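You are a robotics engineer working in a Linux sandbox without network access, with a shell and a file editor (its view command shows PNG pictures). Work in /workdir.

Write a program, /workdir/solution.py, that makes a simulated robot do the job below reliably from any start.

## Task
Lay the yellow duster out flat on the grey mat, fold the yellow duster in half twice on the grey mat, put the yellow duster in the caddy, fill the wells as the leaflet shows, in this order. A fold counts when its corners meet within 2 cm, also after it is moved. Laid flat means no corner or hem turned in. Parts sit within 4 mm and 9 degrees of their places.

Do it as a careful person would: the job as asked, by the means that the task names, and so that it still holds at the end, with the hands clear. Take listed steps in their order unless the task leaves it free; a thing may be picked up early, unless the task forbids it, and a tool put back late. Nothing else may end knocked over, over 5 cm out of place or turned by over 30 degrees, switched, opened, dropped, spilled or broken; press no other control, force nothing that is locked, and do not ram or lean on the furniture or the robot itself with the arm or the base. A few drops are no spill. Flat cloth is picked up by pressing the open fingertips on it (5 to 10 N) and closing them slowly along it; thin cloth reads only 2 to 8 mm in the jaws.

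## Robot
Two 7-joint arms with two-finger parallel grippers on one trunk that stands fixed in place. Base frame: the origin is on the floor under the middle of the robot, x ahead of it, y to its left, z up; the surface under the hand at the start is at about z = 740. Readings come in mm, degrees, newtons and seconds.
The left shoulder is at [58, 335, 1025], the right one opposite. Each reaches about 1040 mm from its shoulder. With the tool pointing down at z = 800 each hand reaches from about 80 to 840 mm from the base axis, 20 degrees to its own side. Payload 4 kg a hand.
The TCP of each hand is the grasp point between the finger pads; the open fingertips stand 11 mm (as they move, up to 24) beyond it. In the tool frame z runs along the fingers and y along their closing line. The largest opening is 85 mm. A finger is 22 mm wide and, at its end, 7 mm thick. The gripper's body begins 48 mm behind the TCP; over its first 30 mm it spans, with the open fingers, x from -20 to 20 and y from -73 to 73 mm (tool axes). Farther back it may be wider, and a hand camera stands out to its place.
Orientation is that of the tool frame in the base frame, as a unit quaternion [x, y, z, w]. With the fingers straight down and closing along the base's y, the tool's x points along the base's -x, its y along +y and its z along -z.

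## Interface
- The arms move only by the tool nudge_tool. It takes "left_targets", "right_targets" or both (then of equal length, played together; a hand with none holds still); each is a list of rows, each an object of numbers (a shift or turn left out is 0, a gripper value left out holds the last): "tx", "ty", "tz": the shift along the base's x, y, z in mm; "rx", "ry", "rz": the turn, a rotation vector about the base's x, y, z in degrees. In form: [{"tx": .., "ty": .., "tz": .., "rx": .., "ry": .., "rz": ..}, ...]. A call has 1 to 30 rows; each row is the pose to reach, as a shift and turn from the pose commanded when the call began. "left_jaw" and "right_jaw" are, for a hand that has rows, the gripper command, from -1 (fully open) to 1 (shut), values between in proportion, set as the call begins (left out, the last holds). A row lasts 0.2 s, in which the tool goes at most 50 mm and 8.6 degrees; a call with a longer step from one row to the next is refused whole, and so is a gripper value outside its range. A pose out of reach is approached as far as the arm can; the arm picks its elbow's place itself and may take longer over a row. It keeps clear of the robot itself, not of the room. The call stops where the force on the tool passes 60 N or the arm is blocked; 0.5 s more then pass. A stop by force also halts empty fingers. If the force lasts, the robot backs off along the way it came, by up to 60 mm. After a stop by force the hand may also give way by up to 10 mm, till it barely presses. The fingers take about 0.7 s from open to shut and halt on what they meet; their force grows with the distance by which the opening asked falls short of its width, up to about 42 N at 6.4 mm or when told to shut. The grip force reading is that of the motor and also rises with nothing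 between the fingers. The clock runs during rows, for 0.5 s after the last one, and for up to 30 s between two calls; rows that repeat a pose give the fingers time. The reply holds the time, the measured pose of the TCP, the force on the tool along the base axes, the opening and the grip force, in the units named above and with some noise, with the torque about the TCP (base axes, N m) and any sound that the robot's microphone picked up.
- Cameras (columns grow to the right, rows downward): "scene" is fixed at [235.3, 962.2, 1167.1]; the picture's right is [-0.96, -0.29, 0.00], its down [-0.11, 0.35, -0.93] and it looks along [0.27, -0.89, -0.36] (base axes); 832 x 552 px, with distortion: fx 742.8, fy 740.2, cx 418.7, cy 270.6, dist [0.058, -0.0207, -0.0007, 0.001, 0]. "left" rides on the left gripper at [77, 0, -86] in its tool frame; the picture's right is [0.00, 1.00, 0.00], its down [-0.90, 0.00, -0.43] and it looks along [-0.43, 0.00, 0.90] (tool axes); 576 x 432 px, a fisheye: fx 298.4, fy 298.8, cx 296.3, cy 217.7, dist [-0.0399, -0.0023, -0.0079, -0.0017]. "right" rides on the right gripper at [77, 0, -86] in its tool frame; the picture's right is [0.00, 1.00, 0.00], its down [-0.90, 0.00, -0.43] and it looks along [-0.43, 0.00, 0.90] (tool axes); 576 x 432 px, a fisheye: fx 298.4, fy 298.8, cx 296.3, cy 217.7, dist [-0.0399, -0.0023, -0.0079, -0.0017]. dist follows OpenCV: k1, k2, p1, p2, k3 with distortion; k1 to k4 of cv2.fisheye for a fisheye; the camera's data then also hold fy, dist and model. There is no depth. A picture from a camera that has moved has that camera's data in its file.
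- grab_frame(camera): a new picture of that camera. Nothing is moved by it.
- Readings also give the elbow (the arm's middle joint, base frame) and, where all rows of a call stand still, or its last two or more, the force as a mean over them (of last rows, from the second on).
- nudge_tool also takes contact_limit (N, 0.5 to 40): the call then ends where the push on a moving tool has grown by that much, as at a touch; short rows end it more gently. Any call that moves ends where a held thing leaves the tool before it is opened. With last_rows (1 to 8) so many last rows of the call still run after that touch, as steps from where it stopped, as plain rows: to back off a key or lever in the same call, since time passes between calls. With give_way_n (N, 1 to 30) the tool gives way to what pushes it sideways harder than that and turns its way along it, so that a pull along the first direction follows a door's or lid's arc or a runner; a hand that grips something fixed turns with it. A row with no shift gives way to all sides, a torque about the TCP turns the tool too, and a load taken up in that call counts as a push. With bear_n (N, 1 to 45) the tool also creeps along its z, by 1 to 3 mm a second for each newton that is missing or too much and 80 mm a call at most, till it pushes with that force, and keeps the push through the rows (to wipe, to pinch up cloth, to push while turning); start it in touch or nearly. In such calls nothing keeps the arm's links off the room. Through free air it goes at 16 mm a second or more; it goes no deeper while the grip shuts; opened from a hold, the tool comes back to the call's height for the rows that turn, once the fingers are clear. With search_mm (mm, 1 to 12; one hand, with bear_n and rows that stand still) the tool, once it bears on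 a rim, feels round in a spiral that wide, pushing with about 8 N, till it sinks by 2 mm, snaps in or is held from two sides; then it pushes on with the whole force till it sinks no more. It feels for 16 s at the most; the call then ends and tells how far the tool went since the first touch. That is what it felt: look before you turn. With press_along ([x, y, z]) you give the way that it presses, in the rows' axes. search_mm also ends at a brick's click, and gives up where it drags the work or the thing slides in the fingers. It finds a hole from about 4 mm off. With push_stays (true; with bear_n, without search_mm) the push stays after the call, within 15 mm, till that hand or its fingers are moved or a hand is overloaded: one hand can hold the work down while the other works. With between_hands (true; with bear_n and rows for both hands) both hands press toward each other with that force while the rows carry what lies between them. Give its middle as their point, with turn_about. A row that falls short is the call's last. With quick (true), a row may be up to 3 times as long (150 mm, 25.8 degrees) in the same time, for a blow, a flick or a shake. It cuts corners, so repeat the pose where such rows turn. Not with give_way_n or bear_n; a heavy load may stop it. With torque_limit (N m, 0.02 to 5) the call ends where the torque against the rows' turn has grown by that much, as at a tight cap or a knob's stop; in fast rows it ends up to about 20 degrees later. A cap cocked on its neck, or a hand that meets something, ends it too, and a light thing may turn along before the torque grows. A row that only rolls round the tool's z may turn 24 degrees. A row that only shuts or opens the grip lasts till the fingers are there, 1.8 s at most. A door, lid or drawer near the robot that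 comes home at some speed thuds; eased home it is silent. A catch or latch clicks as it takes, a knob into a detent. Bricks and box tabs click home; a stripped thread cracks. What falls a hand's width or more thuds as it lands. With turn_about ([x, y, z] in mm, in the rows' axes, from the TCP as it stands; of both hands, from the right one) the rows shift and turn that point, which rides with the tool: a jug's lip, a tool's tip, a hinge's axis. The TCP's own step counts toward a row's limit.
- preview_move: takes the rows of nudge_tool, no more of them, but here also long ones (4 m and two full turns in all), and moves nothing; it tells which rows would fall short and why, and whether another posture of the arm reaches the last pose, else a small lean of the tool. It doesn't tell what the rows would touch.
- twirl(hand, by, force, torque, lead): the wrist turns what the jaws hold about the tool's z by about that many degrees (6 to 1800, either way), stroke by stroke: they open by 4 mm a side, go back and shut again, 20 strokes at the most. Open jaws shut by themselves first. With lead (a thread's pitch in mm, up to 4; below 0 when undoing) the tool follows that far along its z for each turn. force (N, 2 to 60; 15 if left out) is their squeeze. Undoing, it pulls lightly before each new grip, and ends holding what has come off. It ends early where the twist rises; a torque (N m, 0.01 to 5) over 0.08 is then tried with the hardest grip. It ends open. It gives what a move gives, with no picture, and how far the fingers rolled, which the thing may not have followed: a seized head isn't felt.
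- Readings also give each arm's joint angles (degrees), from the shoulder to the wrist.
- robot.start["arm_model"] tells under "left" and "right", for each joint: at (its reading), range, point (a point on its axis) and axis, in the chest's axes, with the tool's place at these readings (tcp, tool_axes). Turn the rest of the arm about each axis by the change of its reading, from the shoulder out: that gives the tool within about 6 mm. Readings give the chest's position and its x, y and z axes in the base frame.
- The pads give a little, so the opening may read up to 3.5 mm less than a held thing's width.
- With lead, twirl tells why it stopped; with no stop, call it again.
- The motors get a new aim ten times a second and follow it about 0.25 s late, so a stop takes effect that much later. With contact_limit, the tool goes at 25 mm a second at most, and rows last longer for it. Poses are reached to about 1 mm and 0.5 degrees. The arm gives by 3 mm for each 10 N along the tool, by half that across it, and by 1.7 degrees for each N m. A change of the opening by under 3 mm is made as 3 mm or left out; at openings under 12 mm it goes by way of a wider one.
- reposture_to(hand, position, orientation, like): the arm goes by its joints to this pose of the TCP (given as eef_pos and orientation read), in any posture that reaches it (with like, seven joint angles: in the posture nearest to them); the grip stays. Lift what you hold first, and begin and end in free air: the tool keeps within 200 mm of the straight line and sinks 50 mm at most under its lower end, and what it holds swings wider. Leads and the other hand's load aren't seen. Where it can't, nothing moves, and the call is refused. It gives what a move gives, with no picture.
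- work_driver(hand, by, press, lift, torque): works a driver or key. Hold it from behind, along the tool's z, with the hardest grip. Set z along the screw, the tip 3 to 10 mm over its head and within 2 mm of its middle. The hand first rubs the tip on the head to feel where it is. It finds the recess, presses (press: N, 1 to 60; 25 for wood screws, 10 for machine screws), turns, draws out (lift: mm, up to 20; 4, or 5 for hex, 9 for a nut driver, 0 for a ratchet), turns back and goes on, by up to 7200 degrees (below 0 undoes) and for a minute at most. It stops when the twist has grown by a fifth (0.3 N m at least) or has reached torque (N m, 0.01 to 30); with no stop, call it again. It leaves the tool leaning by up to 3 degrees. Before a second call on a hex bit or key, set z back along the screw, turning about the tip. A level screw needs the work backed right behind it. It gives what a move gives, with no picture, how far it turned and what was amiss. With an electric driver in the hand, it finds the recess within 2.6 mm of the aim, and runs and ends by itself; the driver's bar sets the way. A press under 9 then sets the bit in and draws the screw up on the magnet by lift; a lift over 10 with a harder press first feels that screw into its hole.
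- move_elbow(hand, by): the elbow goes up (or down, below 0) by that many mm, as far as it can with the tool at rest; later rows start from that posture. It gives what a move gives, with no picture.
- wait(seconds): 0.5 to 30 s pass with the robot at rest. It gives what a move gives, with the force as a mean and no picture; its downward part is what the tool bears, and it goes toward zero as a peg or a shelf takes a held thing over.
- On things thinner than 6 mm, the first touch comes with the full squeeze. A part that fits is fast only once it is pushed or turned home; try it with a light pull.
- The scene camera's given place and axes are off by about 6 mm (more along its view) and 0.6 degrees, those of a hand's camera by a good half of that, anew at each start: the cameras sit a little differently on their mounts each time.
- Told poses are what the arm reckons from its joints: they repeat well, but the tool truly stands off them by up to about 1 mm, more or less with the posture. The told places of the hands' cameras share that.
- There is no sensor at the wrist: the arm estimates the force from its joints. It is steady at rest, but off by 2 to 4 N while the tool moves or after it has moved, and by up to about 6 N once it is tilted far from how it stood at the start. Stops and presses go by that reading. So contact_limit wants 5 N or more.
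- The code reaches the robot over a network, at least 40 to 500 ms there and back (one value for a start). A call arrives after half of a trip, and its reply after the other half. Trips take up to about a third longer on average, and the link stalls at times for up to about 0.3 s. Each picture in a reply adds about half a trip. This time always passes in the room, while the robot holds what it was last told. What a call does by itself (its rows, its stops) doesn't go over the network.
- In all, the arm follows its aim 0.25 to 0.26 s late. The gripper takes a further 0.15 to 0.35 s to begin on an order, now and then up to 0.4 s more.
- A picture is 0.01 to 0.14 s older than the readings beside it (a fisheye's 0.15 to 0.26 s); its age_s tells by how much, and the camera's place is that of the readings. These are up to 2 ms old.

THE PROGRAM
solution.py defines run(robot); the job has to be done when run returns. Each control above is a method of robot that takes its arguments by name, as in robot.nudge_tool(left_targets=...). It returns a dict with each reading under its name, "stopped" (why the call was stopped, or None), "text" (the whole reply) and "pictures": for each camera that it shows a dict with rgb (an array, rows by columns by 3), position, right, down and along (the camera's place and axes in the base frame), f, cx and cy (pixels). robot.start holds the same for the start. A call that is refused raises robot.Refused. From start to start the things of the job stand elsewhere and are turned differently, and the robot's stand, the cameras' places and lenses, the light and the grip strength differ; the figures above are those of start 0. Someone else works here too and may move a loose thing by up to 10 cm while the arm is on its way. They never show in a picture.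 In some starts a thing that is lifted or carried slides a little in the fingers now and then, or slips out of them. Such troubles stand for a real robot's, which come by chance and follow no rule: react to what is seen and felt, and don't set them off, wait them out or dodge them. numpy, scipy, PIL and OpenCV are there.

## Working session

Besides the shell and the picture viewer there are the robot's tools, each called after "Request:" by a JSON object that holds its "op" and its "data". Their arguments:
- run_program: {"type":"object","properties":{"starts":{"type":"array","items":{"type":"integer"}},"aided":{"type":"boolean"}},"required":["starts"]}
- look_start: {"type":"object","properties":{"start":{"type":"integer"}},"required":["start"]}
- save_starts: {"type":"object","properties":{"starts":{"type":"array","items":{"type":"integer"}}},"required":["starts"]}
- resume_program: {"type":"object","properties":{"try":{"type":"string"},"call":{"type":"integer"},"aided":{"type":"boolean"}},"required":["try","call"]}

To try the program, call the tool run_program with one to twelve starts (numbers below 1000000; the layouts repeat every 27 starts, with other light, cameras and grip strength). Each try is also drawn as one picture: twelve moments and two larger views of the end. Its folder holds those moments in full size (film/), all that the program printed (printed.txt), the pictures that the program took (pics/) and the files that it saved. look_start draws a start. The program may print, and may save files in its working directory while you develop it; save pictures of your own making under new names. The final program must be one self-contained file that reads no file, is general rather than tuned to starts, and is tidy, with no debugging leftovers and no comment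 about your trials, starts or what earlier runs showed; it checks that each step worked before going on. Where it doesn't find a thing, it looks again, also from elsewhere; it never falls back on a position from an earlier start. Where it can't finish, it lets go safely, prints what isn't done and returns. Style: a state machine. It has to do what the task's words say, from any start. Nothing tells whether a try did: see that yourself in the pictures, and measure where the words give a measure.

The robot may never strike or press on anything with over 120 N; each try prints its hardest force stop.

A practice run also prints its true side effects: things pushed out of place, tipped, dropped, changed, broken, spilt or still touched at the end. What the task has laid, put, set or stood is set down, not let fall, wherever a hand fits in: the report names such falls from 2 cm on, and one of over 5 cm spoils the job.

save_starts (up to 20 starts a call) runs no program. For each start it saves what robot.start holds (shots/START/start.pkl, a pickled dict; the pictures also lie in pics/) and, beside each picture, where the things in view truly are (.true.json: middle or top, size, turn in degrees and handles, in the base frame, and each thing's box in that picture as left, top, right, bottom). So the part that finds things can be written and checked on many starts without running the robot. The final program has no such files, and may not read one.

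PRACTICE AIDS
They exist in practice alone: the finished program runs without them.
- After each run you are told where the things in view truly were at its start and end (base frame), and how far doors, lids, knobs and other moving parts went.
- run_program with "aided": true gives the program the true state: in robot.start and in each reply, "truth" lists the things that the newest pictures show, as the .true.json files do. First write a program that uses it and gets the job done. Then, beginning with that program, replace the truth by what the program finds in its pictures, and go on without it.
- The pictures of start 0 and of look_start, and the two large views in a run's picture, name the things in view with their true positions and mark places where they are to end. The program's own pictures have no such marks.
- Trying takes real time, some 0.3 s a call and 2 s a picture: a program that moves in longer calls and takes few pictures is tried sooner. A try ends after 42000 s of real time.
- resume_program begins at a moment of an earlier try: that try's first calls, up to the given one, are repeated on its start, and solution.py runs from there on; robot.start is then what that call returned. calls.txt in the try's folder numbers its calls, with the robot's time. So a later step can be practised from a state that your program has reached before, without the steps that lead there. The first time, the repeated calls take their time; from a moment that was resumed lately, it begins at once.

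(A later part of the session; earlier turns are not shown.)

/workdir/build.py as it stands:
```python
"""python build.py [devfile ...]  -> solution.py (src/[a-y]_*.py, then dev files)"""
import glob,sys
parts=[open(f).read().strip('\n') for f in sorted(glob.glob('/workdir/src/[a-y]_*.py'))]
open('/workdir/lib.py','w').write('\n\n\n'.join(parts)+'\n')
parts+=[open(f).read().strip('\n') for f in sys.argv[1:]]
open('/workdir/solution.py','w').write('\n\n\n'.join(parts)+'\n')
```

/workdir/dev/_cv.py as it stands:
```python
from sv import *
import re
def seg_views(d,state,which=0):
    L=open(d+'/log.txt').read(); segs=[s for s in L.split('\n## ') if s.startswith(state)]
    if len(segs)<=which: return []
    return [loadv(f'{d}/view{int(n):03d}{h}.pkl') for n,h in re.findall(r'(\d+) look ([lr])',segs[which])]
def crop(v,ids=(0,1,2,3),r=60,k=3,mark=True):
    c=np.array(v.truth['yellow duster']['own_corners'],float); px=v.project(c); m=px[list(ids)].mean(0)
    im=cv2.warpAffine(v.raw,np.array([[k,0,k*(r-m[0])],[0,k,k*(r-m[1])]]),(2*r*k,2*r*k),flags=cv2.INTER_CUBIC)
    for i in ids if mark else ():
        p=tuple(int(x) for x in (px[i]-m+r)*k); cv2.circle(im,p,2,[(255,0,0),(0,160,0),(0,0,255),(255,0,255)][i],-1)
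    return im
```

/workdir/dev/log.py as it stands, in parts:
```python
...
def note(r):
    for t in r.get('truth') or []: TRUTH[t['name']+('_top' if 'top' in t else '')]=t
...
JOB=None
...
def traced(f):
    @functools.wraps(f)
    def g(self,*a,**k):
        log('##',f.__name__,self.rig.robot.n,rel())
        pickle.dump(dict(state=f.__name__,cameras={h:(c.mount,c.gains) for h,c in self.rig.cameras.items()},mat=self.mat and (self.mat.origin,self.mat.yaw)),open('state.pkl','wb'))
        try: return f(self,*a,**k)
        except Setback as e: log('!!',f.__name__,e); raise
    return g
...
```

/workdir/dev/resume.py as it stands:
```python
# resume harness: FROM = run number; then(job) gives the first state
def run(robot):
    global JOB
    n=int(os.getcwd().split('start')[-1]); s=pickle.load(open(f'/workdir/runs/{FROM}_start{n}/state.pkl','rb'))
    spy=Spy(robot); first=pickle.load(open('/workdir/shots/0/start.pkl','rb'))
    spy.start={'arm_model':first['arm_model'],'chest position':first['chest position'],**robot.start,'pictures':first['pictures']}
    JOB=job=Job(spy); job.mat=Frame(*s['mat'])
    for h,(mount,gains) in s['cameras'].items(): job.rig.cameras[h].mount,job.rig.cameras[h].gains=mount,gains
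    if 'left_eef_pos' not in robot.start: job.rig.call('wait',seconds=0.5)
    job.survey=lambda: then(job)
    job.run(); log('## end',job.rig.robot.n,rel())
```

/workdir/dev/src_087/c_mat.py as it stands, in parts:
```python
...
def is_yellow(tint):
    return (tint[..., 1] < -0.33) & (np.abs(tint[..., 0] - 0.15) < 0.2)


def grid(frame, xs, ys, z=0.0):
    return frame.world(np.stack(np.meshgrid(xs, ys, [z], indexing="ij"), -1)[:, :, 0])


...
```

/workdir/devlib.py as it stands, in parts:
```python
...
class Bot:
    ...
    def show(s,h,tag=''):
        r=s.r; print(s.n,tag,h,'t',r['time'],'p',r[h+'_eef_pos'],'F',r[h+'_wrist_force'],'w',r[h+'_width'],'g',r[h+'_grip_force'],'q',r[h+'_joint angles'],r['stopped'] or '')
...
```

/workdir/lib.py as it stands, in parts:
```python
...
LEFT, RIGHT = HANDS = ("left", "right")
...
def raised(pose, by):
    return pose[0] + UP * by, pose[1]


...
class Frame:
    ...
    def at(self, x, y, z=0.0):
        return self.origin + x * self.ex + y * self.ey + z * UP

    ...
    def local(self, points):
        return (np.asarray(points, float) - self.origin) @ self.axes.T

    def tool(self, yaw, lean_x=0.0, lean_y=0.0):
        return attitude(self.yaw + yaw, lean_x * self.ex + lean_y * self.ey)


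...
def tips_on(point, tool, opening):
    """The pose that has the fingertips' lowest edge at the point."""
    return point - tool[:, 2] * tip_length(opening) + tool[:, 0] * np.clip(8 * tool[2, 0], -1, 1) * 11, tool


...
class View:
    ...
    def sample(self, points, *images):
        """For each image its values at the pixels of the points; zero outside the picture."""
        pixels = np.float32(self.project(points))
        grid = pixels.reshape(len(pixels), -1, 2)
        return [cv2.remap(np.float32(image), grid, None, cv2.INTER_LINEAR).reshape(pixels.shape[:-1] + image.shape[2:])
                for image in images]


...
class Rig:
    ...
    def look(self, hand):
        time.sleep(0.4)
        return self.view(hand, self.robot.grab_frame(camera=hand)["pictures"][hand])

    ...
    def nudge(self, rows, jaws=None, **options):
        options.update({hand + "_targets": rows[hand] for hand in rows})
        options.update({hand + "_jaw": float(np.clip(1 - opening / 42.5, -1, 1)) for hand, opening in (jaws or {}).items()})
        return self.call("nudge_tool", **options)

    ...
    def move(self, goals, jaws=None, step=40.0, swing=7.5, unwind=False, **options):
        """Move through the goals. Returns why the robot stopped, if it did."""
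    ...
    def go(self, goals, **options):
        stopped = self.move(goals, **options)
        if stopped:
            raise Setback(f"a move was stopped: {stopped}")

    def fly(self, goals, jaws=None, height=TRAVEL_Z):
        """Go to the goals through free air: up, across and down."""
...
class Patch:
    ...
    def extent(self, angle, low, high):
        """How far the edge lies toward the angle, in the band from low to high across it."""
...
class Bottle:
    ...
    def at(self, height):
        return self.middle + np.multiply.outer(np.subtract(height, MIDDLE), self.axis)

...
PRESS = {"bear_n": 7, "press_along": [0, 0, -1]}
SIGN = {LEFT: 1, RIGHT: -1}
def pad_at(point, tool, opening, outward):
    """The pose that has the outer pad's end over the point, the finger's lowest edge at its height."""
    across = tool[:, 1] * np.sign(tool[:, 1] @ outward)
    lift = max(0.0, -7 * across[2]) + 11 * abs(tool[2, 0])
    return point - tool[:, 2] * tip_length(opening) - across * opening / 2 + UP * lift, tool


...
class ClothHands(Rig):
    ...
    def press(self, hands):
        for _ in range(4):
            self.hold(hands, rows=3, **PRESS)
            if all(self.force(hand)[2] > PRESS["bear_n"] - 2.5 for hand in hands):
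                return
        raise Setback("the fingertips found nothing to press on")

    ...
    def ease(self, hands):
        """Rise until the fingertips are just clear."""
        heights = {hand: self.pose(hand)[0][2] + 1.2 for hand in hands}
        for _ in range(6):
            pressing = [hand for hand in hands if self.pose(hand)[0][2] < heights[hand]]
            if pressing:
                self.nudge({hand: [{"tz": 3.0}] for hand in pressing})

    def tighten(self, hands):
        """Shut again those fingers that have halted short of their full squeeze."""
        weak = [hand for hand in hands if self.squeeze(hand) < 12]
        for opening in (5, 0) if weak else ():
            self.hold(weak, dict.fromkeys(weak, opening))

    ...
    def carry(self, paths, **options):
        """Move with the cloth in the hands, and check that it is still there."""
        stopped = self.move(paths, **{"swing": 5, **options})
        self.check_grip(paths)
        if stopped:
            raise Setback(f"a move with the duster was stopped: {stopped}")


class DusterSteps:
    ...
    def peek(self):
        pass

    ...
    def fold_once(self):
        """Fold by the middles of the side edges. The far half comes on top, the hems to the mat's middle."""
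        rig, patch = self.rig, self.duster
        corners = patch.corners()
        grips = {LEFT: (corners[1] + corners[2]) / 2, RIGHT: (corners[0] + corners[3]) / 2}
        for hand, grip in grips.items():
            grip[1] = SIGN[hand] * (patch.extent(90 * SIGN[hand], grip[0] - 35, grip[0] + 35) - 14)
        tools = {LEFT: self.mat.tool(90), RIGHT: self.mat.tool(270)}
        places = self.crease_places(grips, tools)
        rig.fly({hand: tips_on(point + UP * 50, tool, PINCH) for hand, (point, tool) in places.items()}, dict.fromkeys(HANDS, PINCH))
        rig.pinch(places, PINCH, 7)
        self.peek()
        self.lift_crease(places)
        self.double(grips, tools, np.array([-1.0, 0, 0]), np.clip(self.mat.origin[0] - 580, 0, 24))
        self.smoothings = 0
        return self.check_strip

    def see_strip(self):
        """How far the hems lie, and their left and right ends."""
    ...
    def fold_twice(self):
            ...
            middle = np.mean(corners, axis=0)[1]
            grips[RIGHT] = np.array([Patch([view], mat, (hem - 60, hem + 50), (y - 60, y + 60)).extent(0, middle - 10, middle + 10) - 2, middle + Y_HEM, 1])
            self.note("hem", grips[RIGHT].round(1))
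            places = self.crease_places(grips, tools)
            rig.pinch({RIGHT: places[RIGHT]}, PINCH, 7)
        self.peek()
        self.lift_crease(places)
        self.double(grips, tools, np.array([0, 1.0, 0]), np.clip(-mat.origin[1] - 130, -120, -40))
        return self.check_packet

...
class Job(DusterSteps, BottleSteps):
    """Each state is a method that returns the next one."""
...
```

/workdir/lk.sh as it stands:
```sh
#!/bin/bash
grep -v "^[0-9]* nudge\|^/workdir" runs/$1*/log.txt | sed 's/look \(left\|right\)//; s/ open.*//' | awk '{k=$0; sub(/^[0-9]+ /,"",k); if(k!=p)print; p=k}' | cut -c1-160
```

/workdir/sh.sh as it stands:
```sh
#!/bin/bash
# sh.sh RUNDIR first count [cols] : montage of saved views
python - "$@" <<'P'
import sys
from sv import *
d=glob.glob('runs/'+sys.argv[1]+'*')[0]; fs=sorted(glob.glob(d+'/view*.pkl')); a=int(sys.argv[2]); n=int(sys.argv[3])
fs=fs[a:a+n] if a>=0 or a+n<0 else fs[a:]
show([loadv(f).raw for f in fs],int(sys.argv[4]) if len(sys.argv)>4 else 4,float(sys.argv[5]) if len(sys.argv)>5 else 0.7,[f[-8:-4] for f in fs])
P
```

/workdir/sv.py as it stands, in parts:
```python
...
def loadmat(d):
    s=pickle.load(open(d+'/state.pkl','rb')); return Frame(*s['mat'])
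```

```bash
cd /workdir && ./sh.sh 090_start363 -7 7 4 0.6 && cat src/f_caddy.py | head -40
```

```text
# ---------------------------------------------------------------- seeing the caddy and the leaflet

CADDY_Z, CADDY_DEPTH = TABLE_Z + 30, 24.0
CADDY_HALF, BAY_X, BAY_HALF = (155.0, 103.0), -49.0, (100.0, 97.0)
WELL_ROWS, WELL_PITCH, WELL_PLAY = (127.8, 76.0), 47.75, 2.0
LEAFLET_HALF, LEAFLET_SLOPE = 210.0, np.array([193.0, 0.0, 265.0])


def line(start, end, step):
    """Points along a line, and its direction at each."""
    start, end = np.array(start, float), np.array(end, float)
    count = int(norm(end - start) / step) + 1
    return np.c_[start + (end - start) * ((np.arange(count) + 0.5) / count)[:, None], np.tile(unit(end - start), (count, 1))]


def rectangle(x, half, step, z=0.0):
    corners = [[x + half[0] * i, half[1] * j, z] for i, j in ((1, 1), (-1, 1), (-1, -1), (1, -1))]
    return np.concatenate([line(corners[k - 1], corners[k], step) for k in range(4)])


def well_place(kind):
    """The middle of the well's mouth in the caddy's frame. The wells are filled from the left, back row first."""
    row, column = divmod(KINDS.index(kind), 4)
    return np.array([WELL_ROWS[row], (1.5 - column) * WELL_PITCH, 0.0])


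def fit_frame(views, z, lines, patches, guesses):
    """Fit a level frame at the height z, given guesses of its x, y and yaw. Returns it with its score.

    In that frame there are edges along the lines, and each patch of points has, or has not, a colour.
    """
    def score(guesses, width):
        cos, sin = np.cos(np.radians(guesses[:, 2:])), np.sin(np.radians(guesses[:, 2:]))

        def turned(v):
            return np.stack(np.broadcast_arrays(cos * v[:, 0] - sin * v[:, 1], sin * v[:, 0] + cos * v[:, 1], v[:, 2]), -1)

        origins = np.c_[guesses[:, :2], np.full(len(guesses), z)][:, None]
        total = pooled([view.edge(origins + turned(lines[:, :3]), turned(lines[:, 3:]), width) for view in views])
        for points, colour, wanted in patches:
```

View /workdir/v/a.png

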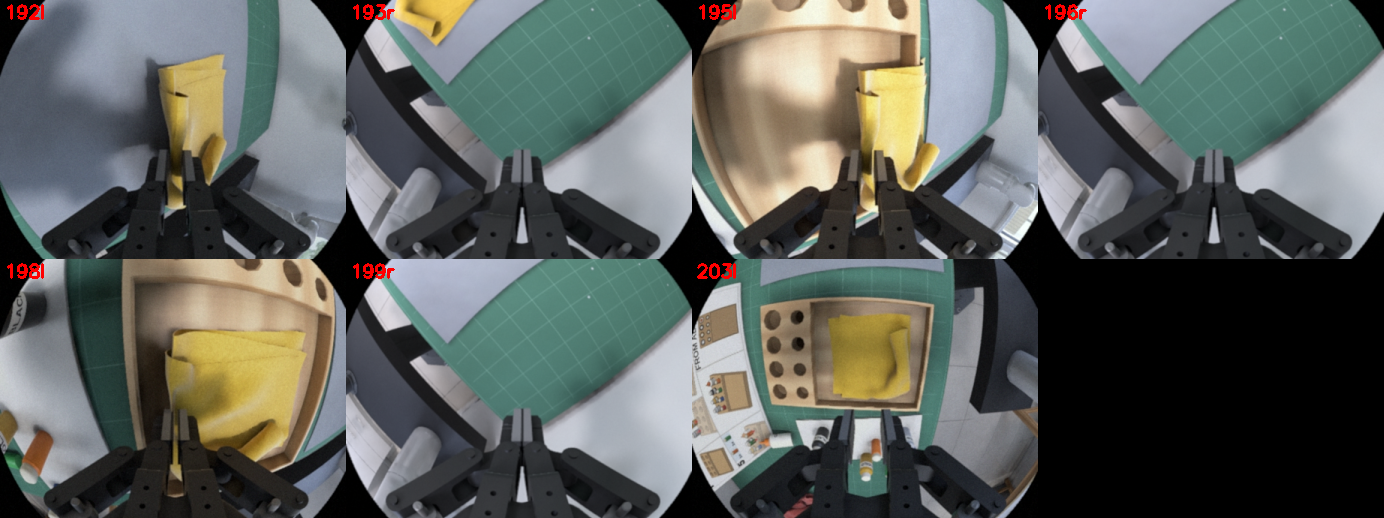

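```bash
cd /workdir && cat src/c_mat.py | head -60; cat > dev/_d.py <<'E'
exec(open('dev/_cv.py').read())
def ridge(v):
    g=cv2.GaussianBlur(np.float32(v.raw[...,:2]).mean(-1),(0,0),0.6)
    return 1-(g+8)/(cv2.morphologyEx(g,cv2.MORPH_CLOSE,np.ones((5,5),np.uint8))+8)
E
python - <<'E'
exec(open('dev/_d.py').read())
ims=[];lab=[]
for d in sorted(glob.glob('runs/090_*'))[:12]:
    vs=[v for v in seg_views(d,'check_packet') if v.hand=='right']; mat=loadmat(d)
    for v in vs[:2]:
        c=mat.local(v.truth['yellow duster']['own_corners']); m=c.mean(0)
        xs,ys=np.arange(m[0]-90,m[0]+30,0.5),np.arange(m[1]-30,m[1]+90,0.5)
        r,t,cl=v.sample(grid(mat,xs,ys,4),ridge(v),v.tint,v.clear)
        im=np.repeat(255-np.clip(r*1500,0,255)[...,None],3,-1); im[~is_yellow(t)]*=[.7,.7,1]; im[cl<.99]=100; im=np.ascontiguousarray(im,np.uint8)
        for i in range(4): cv2.circle(im,(int((c[i,1]-ys[0])*2),int((c[i,0]-xs[0])*2)),3,[(255,0,0),(0,160,0),(0,0,255),(255,0,255)][i],-1)
        ims.append(im); lab.append(d[-3:])
show(ims,6,1,lab)
E
```

```text
# ---------------------------------------------------------------- seeing the mat

MAT_HALF, MAT_SEEN_HALF, MAT_Z = 180.0, 179.3, TABLE_Z + 4
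SIDES = np.array([[1.0, 0, 0], [0, 1, 0], [-1, 0, 0], [0, -1, 0]])


def is_table(tint):
    return (tint[..., 0] < -0.27) & (np.abs(tint[..., 1] + 0.05) < 0.14)


def is_mat(tint):
    return (np.abs(tint[..., 0] + 0.05) < 0.11) & (tint[..., 1] > 0.03)


def is_yellow(tint):
    return (tint[..., 1] < -0.33) & (np.abs(tint[..., 0] - 0.15) < 0.2)


def grid(frame, xs, ys, z=0.0):
    return frame.world(np.stack(np.meshgrid(xs, ys, [z], indexing="ij"), -1)[:, :, 0])


def find_edges(view, points, normals, inside, outside, reach):
    """Search along the normals for a change from one tint to another.

    Returns which points have such an edge, and the pixels of these edges.
    """
    steps = np.arange(-reach - 6, reach + 6.1, 0.5)
    rgb, tint, clear = view.sample(points[:, None] + normals[:, None] * steps[:, None], view.rgb, view.tint, view.clear)
    inner, outer = inside(tint) & (clear > 0.99), outside(tint) & (clear > 0.99)
    found, places = np.zeros(len(points), bool), []
    for i in range(len(points)):
        match = np.convolve(inner[i], np.r_[np.zeros(17), np.ones(8)], "valid") * np.convolve(outer[i], np.r_[np.ones(8), np.zeros(17)], "valid")
        if match.max() < 56:
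            continue
        best = np.flatnonzero(match == match.max())
        k = int(np.median(best[np.abs(best - best[np.abs(best - len(match) / 2).argmin()]) < 12])) + 12
        before, after = rgb[i, k - 12:k - 7].mean(0), rgb[i, k + 8:k + 13].mean(0)
        share = (rgb[i, k - 7:k + 8] - after) @ (before - after) / max((before - after) @ (before - after), 1.0)
        found[i] = True
        places.append(points[i] + normals[i] * (steps[k - 7] - 0.25 + 0.5 * np.clip(share, -0.15, 1.15).sum()))
    return found, view.project(np.reshape(places, (-1, 3)))


def guess_mat(views):
    """The best place for a grey square with green table around it, or None."""
    best, cell = (0.45, None), 5.0
    xs, ys = np.arange(100, 1000, cell), np.arange(-600, 500, cell)
    for yaw in range(-44, 45, 4):
        frame = Frame([0, 0, MAT_Z], yaw)
        grey, green = np.zeros((2, len(xs), len(ys)), np.float32)
        for view in views:
            tint, clear = view.sample(grid(frame, xs, ys), view.tint, view.clear)
            grey, green = np.maximum(grey, is_mat(tint) * clear), np.maximum(green, is_table(tint) * clear)
        size = int(2 * MAT_HALF / cell) + 1
        inner, outer = ((size + k, size + k) for k in (-2, 6))
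        ring = cv2.boxFilter(green, -1, outer, normalize=False) - cv2.boxFilter(green, -1, (size, size), normalize=False)
        score = (cv2.blur(grey - 3 * green, inner) + 2 * ring / (outer[0] ** 2 - size ** 2)) / 3
        i, j = np.unravel_index(score.argmax(), score.shape)
        if score[i, j] > best[0]:
```

View /workdir/v/a.png

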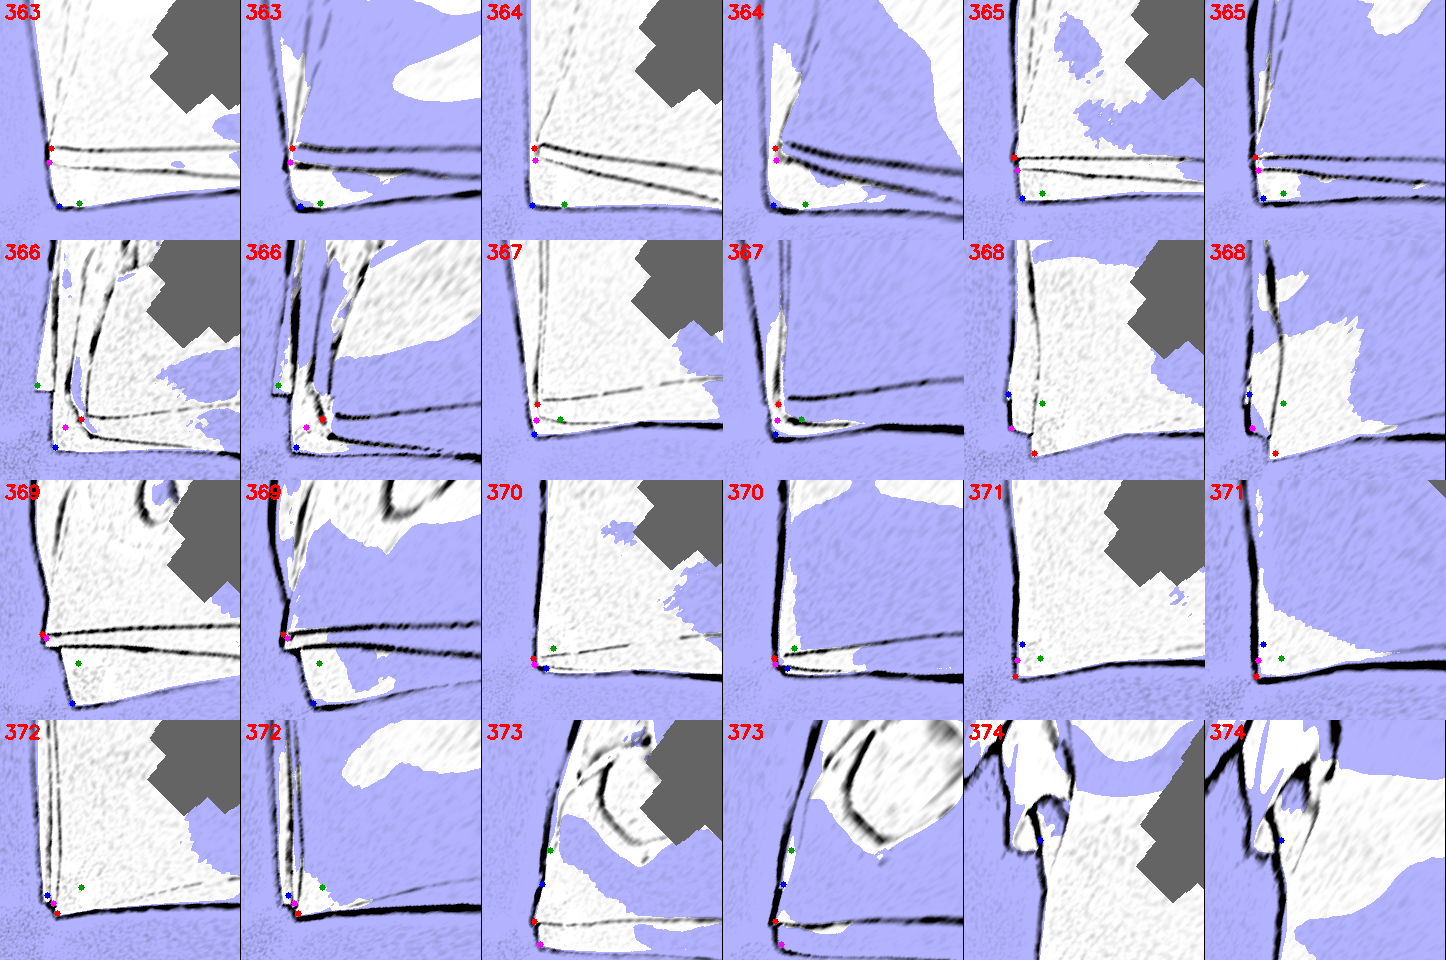

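```bash
cd /workdir && python - <<'E'
exec(open('dev/_d.py').read())
def tile(v,mat,ids,sy):
    c=mat.local(v.truth['yellow duster']['own_corners']); m=c[ids].mean(0)
    xs,ys=np.arange(m[0]-65,m[0]+25,0.5),m[1]+sy*np.arange(-25,65,0.5)
    r,t,cl=v.sample(grid(mat,xs,ys,3),ridge(v),v.tint,v.clear)
    im=np.repeat(255-np.clip(r*1500,0,255)[...,None],3,-1); im[~(t[...,1]<-0.12)]*=[.7,.7,1]; im[cl<.99]=100; im=np.ascontiguousarray(im,np.uint8)
    for i in ids: cv2.circle(im,(int(sy*(c[i,1]-ys[0])*2),int((c[i,0]-xs[0])*2)),2,[(255,0,0),(0,160,0),(0,0,255),(255,0,255)][i],-1)
    return im
ims=[];lab=[]
for d in sorted(glob.glob('runs/090_*'))[:8]:
    vs=[v for v in seg_views(d,'check_packet') if v.hand=='right']; mat=loadmat(d)
    for v in vs[2:4]: ims.append(tile(v,mat,[0,1,2,3],1)); lab.append(d[-3:])
for d in sorted(glob.glob('runs/090_*'))[:8]:
    vs=seg_views(d,'check_strip'); mat=loadmat(d); k=[i for i,v in enumerate(vs) if v.hand=='right']
    for i in (k[0],k[-1]):
        ims+=[tile(vs[i-1],mat,[1,2],-1),tile(vs[i],mat,[0,3],1)]; lab+=[d[-3:]+'L',d[-3:]+'R']
show(ims,8,1,lab)
E
```

```text
(no output)
```

View /workdir/v/a.png

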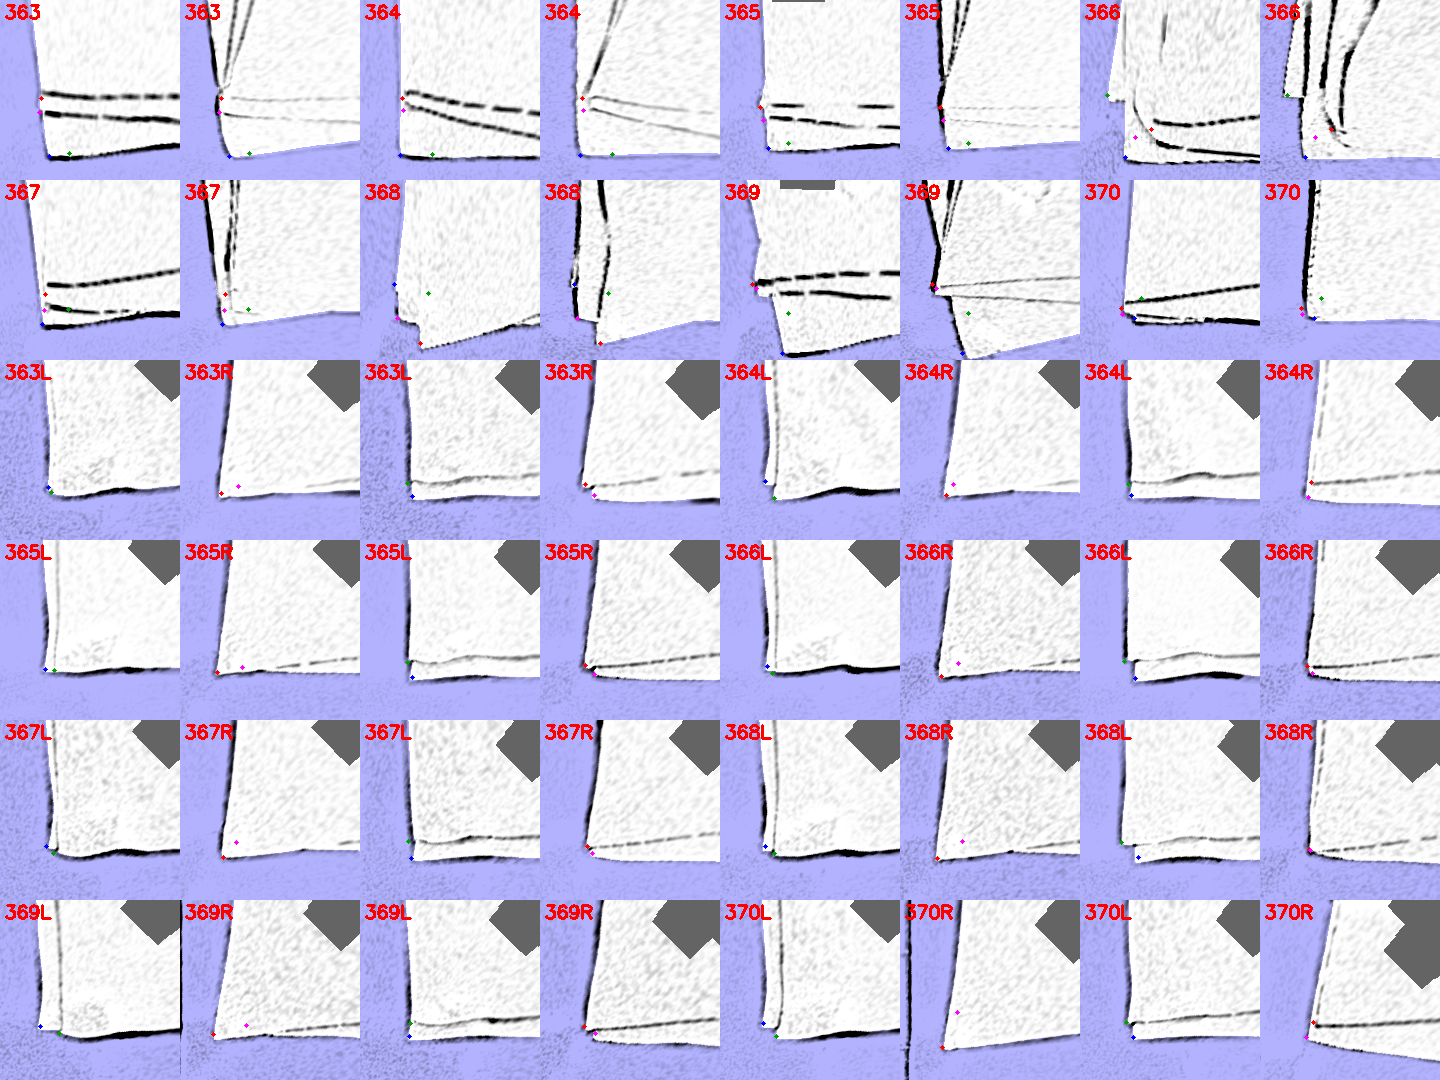

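```bash
cd /workdir && cat > dev/x2.py <<'E'
# experiment: second fold by the strip's end, outer finger on the mat
OPEN2=38; BEYOND=4; STOP=0; TILT=2; INX={LEFT:14,RIGHT:-14}
def pinch2(self, places, opening, steps, drift):
    self.go({h:[raised(p,z) for z in (20,1)] for h,p in places.items()}); self.press(places)
    last=opening
    for gap in [*np.linspace(opening, 13, steps + 1)[1:], 0]:
        by=drift*(last-max(gap,2))/2; last=gap
        self.nudge({h:[{"tx":by[0]*k,"ty":by[1]*k} for k in ((0,1) if gap else (0,0.5,1))] for h in places}, dict.fromkeys(places,gap), **PRESS)
        if gap and abs(gap-20)<3: JOB.peek()
    self.ease(places); self.tighten(places)
def fold_twice(self):
    hem,left,right=self.see_strip()
    rig,mat,patch=self.rig,self.mat,self.duster
    def sides(y): return {LEFT:INX[LEFT]-patch.extent(180,y-15,y+15),RIGHT:patch.extent(0,y-15,y+15)+INX[RIGHT]}
    xs,goal=sides(left-25),sides(right+25)
    goal[LEFT]=goal[RIGHT]+xs[LEFT]-xs[RIGHT]
    ends={h:patch.extent(90,xs[h]-8,xs[h]+8) for h in HANDS}; stops={h:-patch.extent(270,goal[h]-8,goal[h]+8) for h in HANDS}
    self.note("xs",xs,'goal',goal,ends,stops)
    tools={LEFT:mat.tool(0,0,-TILT),RIGHT:mat.tool(180,0,-TILT)}
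    places={h:pad_at(mat.at(xs[h],ends[h]+BEYOND,0),tools[h],OPEN2,mat.ey) for h in HANDS}
    rig.fly({h:raised(places[h],40) for h in HANDS},dict.fromkeys(HANDS,OPEN2))
    pinch2(rig,places,OPEN2,5,-mat.ey)
    self.peek()
    flap=OPEN2-BEYOND; y0=left-flap; y1=right+flap+STOP
    def path(*steps):
        def pose(h,v,z,lean):
            t=np.clip((y0-v)/(y0-y1),0,1)
            return tips_on(mat.at(xs[h]+(goal[h]-xs[h])*t+SIGN[h]*min(t*8,1.5),v+(ends[h]-left)*(1-t)+(stops[h]-right)*t,z),mat.tool(0 if h==LEFT else 180,0,lean),0)
        return {h:[pose(h,*s) for s in steps] for h in HANDS}
    rig.carry(path((y0-10,30,-TILT)),step=10)
    rig.carry(path((y0-50,68,0),((y0+y1)/2,82,0),(y1+50,60,0),(y1+15,25,0),(y1,12,0)),step=10); self.peek()
    rig.move(path((y1-12,12,0)),dict.fromkeys(HANDS,30),step=4); self.peek()
    rig.move(path((y1-52,12,0)),step=6)
    for _ in range(2): rig.move(path((y1-56,80,0)),step=15)
    return self.check_packet
Job.fold_twice=traced(fold_twice)
E
cat > dev/t2.py <<'E'
FROM='088'
def then(job):
    job.smoothings=1
    job.stow=lambda: None
    return job.fold_twice
E
python build.py dev/log.py dev/x2.py dev/resume.py dev/t2.py
```

```text
(no output)
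```

Request:
{"op": "resume_program", "data": {"try": "088_start351", "call": 122, "aided": true}}

```text
start 351: the program ran to its end; ended at 228 s after 12 calls; force stops 0; side effects: none; picture: runs/095_start351/film.png
truly, at the start (base frame, mm): yellow duster middle [739.0, -464.0, 741.0], its own corners [[927.0, -582.0, 741.0], [858.0, -287.0, 742.0], [562.0, -350.0, 744.0], [630.0, -644.0, 738.0]], 100% lying open; grey mat top [545.0, -169.0, 744.0], turned -91.0 degrees; caddy top [466.0, 158.0, 746.0], turned -89.0 degrees; caddy middle [515.0, 159.0, 755.0], turned -89.0 degrees; silver paint bottle middle [384.0, 324.0, 783.0], turned 54.0 degrees; gold paint bottle middle [563.0, 388.0, 783.0], turned -92.0 degrees; black paint bottle middle [565.0, 322.0, 783.0], turned 179.0 degrees; white glue bottle middle [426.0, 380.0, 792.0], turned -155.0 degrees; red paint dauber middle [505.0, 299.0, 776.0], turned -138.0 degrees; blue paint dauber middle [513.0, 457.0, 751.0], turned 176.0 degrees; green paint dauber middle [411.0, 445.0, 770.0], turned -172.0 degrees; orange paint dauber middle [483.0, 378.0, 776.0], turned -108.0 degrees; grey mat middle [545.0, -169.0, 742.0], turned -91.0 degrees; bottle board middle [523.0, 361.0, 743.0], turned -93.0 degrees; caddy leaflet middle [871.0, 126.0, 873.0], turned -99.0 degrees
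truly, at the end (base frame, mm): yellow duster middle [471.0, -164.0, 746.0], its own corners [[535.0, -320.0, 748.0], [544.0, -19.0, 748.0], [534.0, -16.0, 745.0], [540.0, -316.0, 748.0]], 51% lying open; grey mat top [545.0, -169.0, 744.0], turned -91.0 degrees; caddy top [466.0, 158.0, 746.0], turned -89.0 degrees; caddy middle [515.0, 159.0, 755.0], turned -89.0 degrees; silver paint bottle middle [384.0, 324.0, 783.0], turned 54.0 degrees; gold paint bottle middle [563.0, 388.0, 783.0], turned -92.0 degrees; black paint bottle middle [565.0, 322.0, 783.0], turned 179.0 degrees; white glue bottle middle [426.0, 380.0, 792.0], turned -155.0 degrees; red paint dauber middle [505.0, 299.0, 776.0], turned -138.0 degrees; blue paint dauber middle [513.0, 457.0, 751.0], turned 176.0 degrees; green paint dauber middle [411.0, 445.0, 770.0], turned -172.0 degrees; orange paint dauber middle [483.0, 378.0, 776.0], turned -108.0 degrees; grey mat middle [545.0, -169.0, 742.0], turned -91.0 degrees; caddy leaflet middle [871.0, 126.0, 873.0], turned -99.0 degrees; bottle board middle [523.0, 361.0, 743.0], turned -93.0 degrees
fold_twice: reposture_to was refused: it found no way there; nothing moved
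```

```bash
cd /workdir; ./lk.sh 095; ./sh.sh 095 5 10 4 0.6
```

```text
## fold_twice 0 [[-7, -150, 4], [-4, 151, 4], [-14, 154, 1], [-2, -146, 4]] top 17
3  [[-7, -150, 4], [-4, 151, 4], [-14, 154, 1], [-2, -146, 4]] top 17
#> xs {'left': -131.00000000000003, 'right': -19.5} goal {'left': -127.00000000000003, 'right': -15.5} {'left': 160.5, 'right': 153.5} {'left': -138.50000000000
!! fold_twice reposture_to was refused: it found no way there; nothing moved
## end 11 [[-7, -150, 4], [-4, 151, 4], [-14, 154, 1], [-2, -146, 4]] top 17Traceback (most recent call last):
  File "<stdin>", line 5, in <module>
  File "/workdir/sv.py", line 15, in show
    def show(ims,cols,scale=1,labels=None): cv2.imwrite('/workdir/v/a.png',montage([np.clip(i[...,::-1] if i.ndim==3 else i,0,255).astype(np.uint8) for i in ims],cols,scale,labels))
                                                                           ~~~~~~~^^^^^^^^^^^^^^^^^^^^^^^^^^^^^^^^^^^^^^^^^^^^^^^^^^^^^^^^^^^^^^^^^^^^^^^^^^^^^^^^^^^^^^^^^^^^^^^^^^
  File "/workdir/mont.py", line 4, in montage
    h=max(i.shape[0] for i in ims); w=max(i.shape[1] for i in ims)
ValueError: max() iterable argument is empty
```

View /workdir/v/a.png

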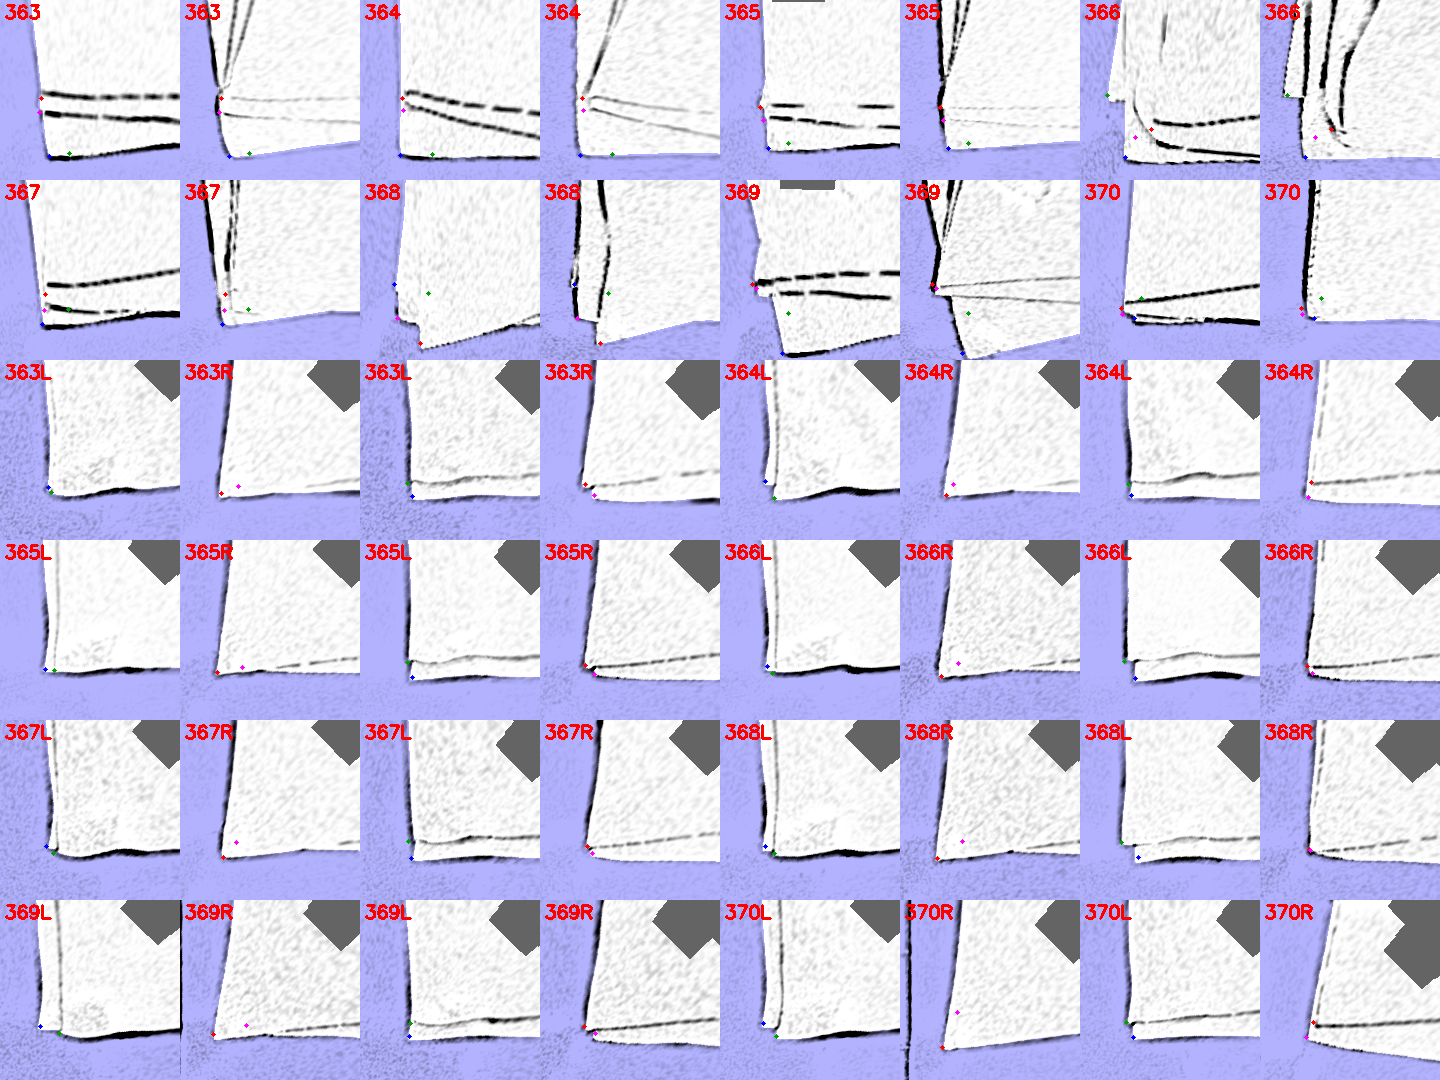

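```bash
cd /workdir && tail -8 runs/095*/log.txt | cut -c1-330; grep -n "^8 \|^9 \|^10 \|^11 " runs/091*/log.txt | cut -c1-220
```

```text
7 look left [[-7, -150, 4], [-4, 151, 4], [-14, 154, 1], [-2, -146, 4]] top 17 open 0.51
#> xs {'left': -131.00000000000003, 'right': -19.5} goal {'left': -127.00000000000003, 'right': -15.5} {'left': 160.5, 'right': 153.5} {'left': -138.50000000000003, 'right': -146.5}
8 nudge t225 l p[422, -11, 806] F[5, 18, 2] w37.8 g0 q[24, 44, -27, 96, 22, 43, 119] r p[527, -38, 804] F[-4, -16, -1] w37.8 g0 q[29, 47, -6, 82, 6, 51, -36]  
9 nudge t226 l p[423, -11, 807] F[6, 32, 3] w37.8 g0 q[30, 42, -19, 96, 16, 42, 124] r p[528, -39, 806] F[-9, -30, -4] w37.8 g0 q[29, 47, -5, 82, 6, 51, -37]  
10 nudge t227 l p[423, -12, 808] F[8, 32, 3] w37.8 g0 q[29, 42, -19, 96, 15, 42, 124]  
11 nudge t228 l p[423, -12, 808] F[8, 32, 3] w37.8 g0 q[29, 42, -19, 96, 15, 42, 124]  
!! fold_twice reposture_to was refused: it found no way there; nothing moved
## end 11 [[-7, -150, 4], [-4, 151, 4], [-14, 154, 1], [-2, -146, 4]] top 17 open 0.51
11:8 nudge t225 l p[416, -20, 808] F[-1, 2, 1] w37.8 g0 q[26, 43, -26, 97, 20, 41, 122] r p[529, -30, 809] F[0, 0, 1] w37.8 g0 q[33, 49, -4, 77, 8, 57, -41]  
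12:9 look left [[-7, -150, 4], [-4, 151, 4], [-14, 154, 1], [-2, -146, 4]] top 17 open 0.51
13:10 look right [[-7, -150, 4], [-4, 151, 4], [-14, 154, 1], [-2, -146, 4]] top 17 open 0.51
14:11 nudge t226 l p[417, -20, 770] F[0, 2, 2] w37.8 g0 q[28, 47, -23, 98, 22, 36, 120] r p[528, -31, 770] F[0, 0, 0] w37.8 g0 q[32, 52, -4, 78, 8, 53, -41]  
```

```bash
cd /workdir && cat > dev/x2.py <<'E'
# experiment: second fold by the strip's end with one hand, outer finger on the mat
OPEN2=38; BEYOND=4; STOP=0; TILT=2; INX=55
def pinch2(self, places, opening, steps, drift):
    self.go({h:[raised(p,z) for z in (20,1)] for h,p in places.items()}); self.press(places)
    last=opening
    for gap in [*np.linspace(opening, 13, steps + 1)[1:], 0]:
        by=drift*(last-max(gap,2))/2; last=gap
        self.nudge({h:[{"tx":by[0]*k,"ty":by[1]*k} for k in ((0,1) if gap else (0,0.5,1))] for h in places}, dict.fromkeys(places,gap), **PRESS)
        if gap and abs(gap-20)<3: self.look(LEFT)
    self.ease(places); self.tighten(places)
def fold_twice(self):
    hem,left,right=self.see_strip()
    rig,mat,patch=self.rig,self.mat,self.duster
    x0,x1=(patch.extent(0,y-15,y+15)-INX for y in (left-25,right+25))
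    left,right=patch.extent(90,x0-8,x0+8),-patch.extent(270,x1-8,x1+8)
    self.note("xs",x0,x1,left,right)
    place=pad_at(mat.at(x0,left+BEYOND,0),mat.tool(180,0,-TILT),OPEN2,mat.ey)
    rig.fly({LEFT:raised(place,40)},{LEFT:OPEN2})
    pinch2(rig,{LEFT:place},OPEN2,5,-mat.ey)
    rig.look(LEFT)
    flap=OPEN2-BEYOND; y0=left-flap; y1=right+flap+STOP
    def path(*steps):
        return {LEFT:[tips_on(mat.at(np.interp(y,[y1,y0],[x1,x0]),y,z),mat.tool(180,0,lean),0) for y,z,lean in steps]}
    rig.carry(path((y0-10,30,-TILT)),step=10); rig.look(LEFT)
    rig.carry(path((y0-50,68,0),((y0+y1)/2,82,0)),step=10); rig.look(LEFT)
    rig.carry(path((y1+50,60,0),(y1+15,25,0),(y1,12,0)),step=10); rig.look(LEFT)
    rig.move(path((y1-12,12,0)),{LEFT:30},step=4); rig.look(LEFT)
    rig.move(path((y1-52,12,0)),step=6)
    for _ in range(2): rig.move(path((y1-56,80,0)),step=15)
    return self.check_packet
Job.fold_twice=traced(fold_twice)
E
python build.py dev/log.py dev/x2.py dev/resume.py dev/t2.py
```

```text
(no output)
```

Request:
{"op": "resume_program", "data": {"try": "088_start351", "call": 122, "aided": true}}

```text
start 351: the program ran to its end; ended at 275 s after 44 calls; force stops 0; side effects: none; picture: runs/096_start351/film.png
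truly, at the start (base frame, mm): yellow duster middle [739.0, -464.0, 741.0], its own corners [[927.0, -582.0, 741.0], [858.0, -287.0, 742.0], [562.0, -350.0, 744.0], [630.0, -644.0, 738.0]], 100% lying open; grey mat top [545.0, -169.0, 744.0], turned -91.0 degrees; caddy top [466.0, 158.0, 746.0], turned -89.0 degrees; caddy middle [515.0, 159.0, 755.0], turned -89.0 degrees; silver paint bottle middle [384.0, 324.0, 783.0], turned 54.0 degrees; gold paint bottle middle [563.0, 388.0, 783.0], turned -92.0 degrees; black paint bottle middle [565.0, 322.0, 783.0], turned 179.0 degrees; white glue bottle middle [426.0, 380.0, 792.0], turned -155.0 degrees; red paint dauber middle [505.0, 299.0, 776.0], turned -138.0 degrees; blue paint dauber middle [513.0, 457.0, 751.0], turned 176.0 degrees; green paint dauber middle [411.0, 445.0, 770.0], turned -172.0 degrees; orange paint dauber middle [483.0, 378.0, 776.0], turned -108.0 degrees; grey mat middle [545.0, -169.0, 742.0], turned -91.0 degrees; bottle board middle [523.0, 361.0, 743.0], turned -93.0 degrees; caddy leaflet middle [871.0, 126.0, 873.0], turned -99.0 degrees
truly, at the end (base frame, mm): yellow duster middle [473.0, -248.0, 750.0], its own corners [[543.0, -319.0, 746.0], [525.0, -332.0, 745.0], [530.0, -316.0, 753.0], [540.0, -317.0, 745.0]], 27% lying open; grey mat top [545.0, -169.0, 744.0], turned -91.0 degrees; caddy top [466.0, 158.0, 746.0], turned -89.0 degrees; caddy middle [515.0, 159.0, 755.0], turned -89.0 degrees; silver paint bottle middle [384.0, 324.0, 783.0], turned 54.0 degrees; gold paint bottle middle [563.0, 388.0, 783.0], turned -92.0 degrees; black paint bottle middle [565.0, 322.0, 783.0], turned 179.0 degrees; white glue bottle middle [426.0, 380.0, 792.0], turned -155.0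 degrees; red paint dauber middle [505.0, 299.0, 776.0], turned -138.0 degrees; blue paint dauber middle [513.0, 457.0, 751.0], turned 176.0 degrees; green paint dauber middle [411.0, 445.0, 770.0], turned -172.0 degrees; orange paint dauber middle [483.0, 378.0, 776.0], turned -108.0 degrees; grey mat middle [545.0, -169.0, 742.0], turned -91.0 degrees
```

```bash
cd /workdir; ./lk.sh 096; rm v/a.png; ./sh.sh 096 5 8 4 0.6
```

```text
## fold_twice 0 [[-7, -150, 4], [-4, 151, 4], [-14, 154, 1], [-2, -146, 4]] top 17
3  [[-7, -150, 4], [-4, 151, 4], [-14, 154, 1], [-2, -146, 4]] top 17
#> xs -60.5 -56.0 149.5 -140.5
15  [[-1, -148, 4], [-25, 130, 38], [-27, 141, 25], [-2, -146, 3]] top 38
22  [[0, -147, 4], [-50, 116, 43], [-43, 120, 35], [-2, -147, 3]] top 43
24  [[0, -147, 4], [-48, 102, 69], [-37, 95, 56], [-2, -147, 3]] top 69
26  [[0, -147, 4], [-48, -9, 112], [-32, -2, 109], [-2, -147, 3]] top 116
29  [[0, -149, 4], [-48, -115, 44], [-33, -100, 45], [-2, -147, 2]] top 49
32  [[0, -149, 4], [-30, -150, 28], [-20, -133, 33], [-2, -147, 3]] top 45
## check_packet 38 [[0, -149, 4], [-27, -156, 20], [-15, -140, 24], [-2, -147, 2]] top 43
42  [[1, -149, 2], [-16, -162, 1], [-12, -146, 9], [-2, -147, 1]] top 32
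#> packet [157. 161.] 0 0.235
## end 44 [[1, -149, 2], [-16, -162, 1], [-12, -146, 9], [-2, -147, 1]] top 32
```

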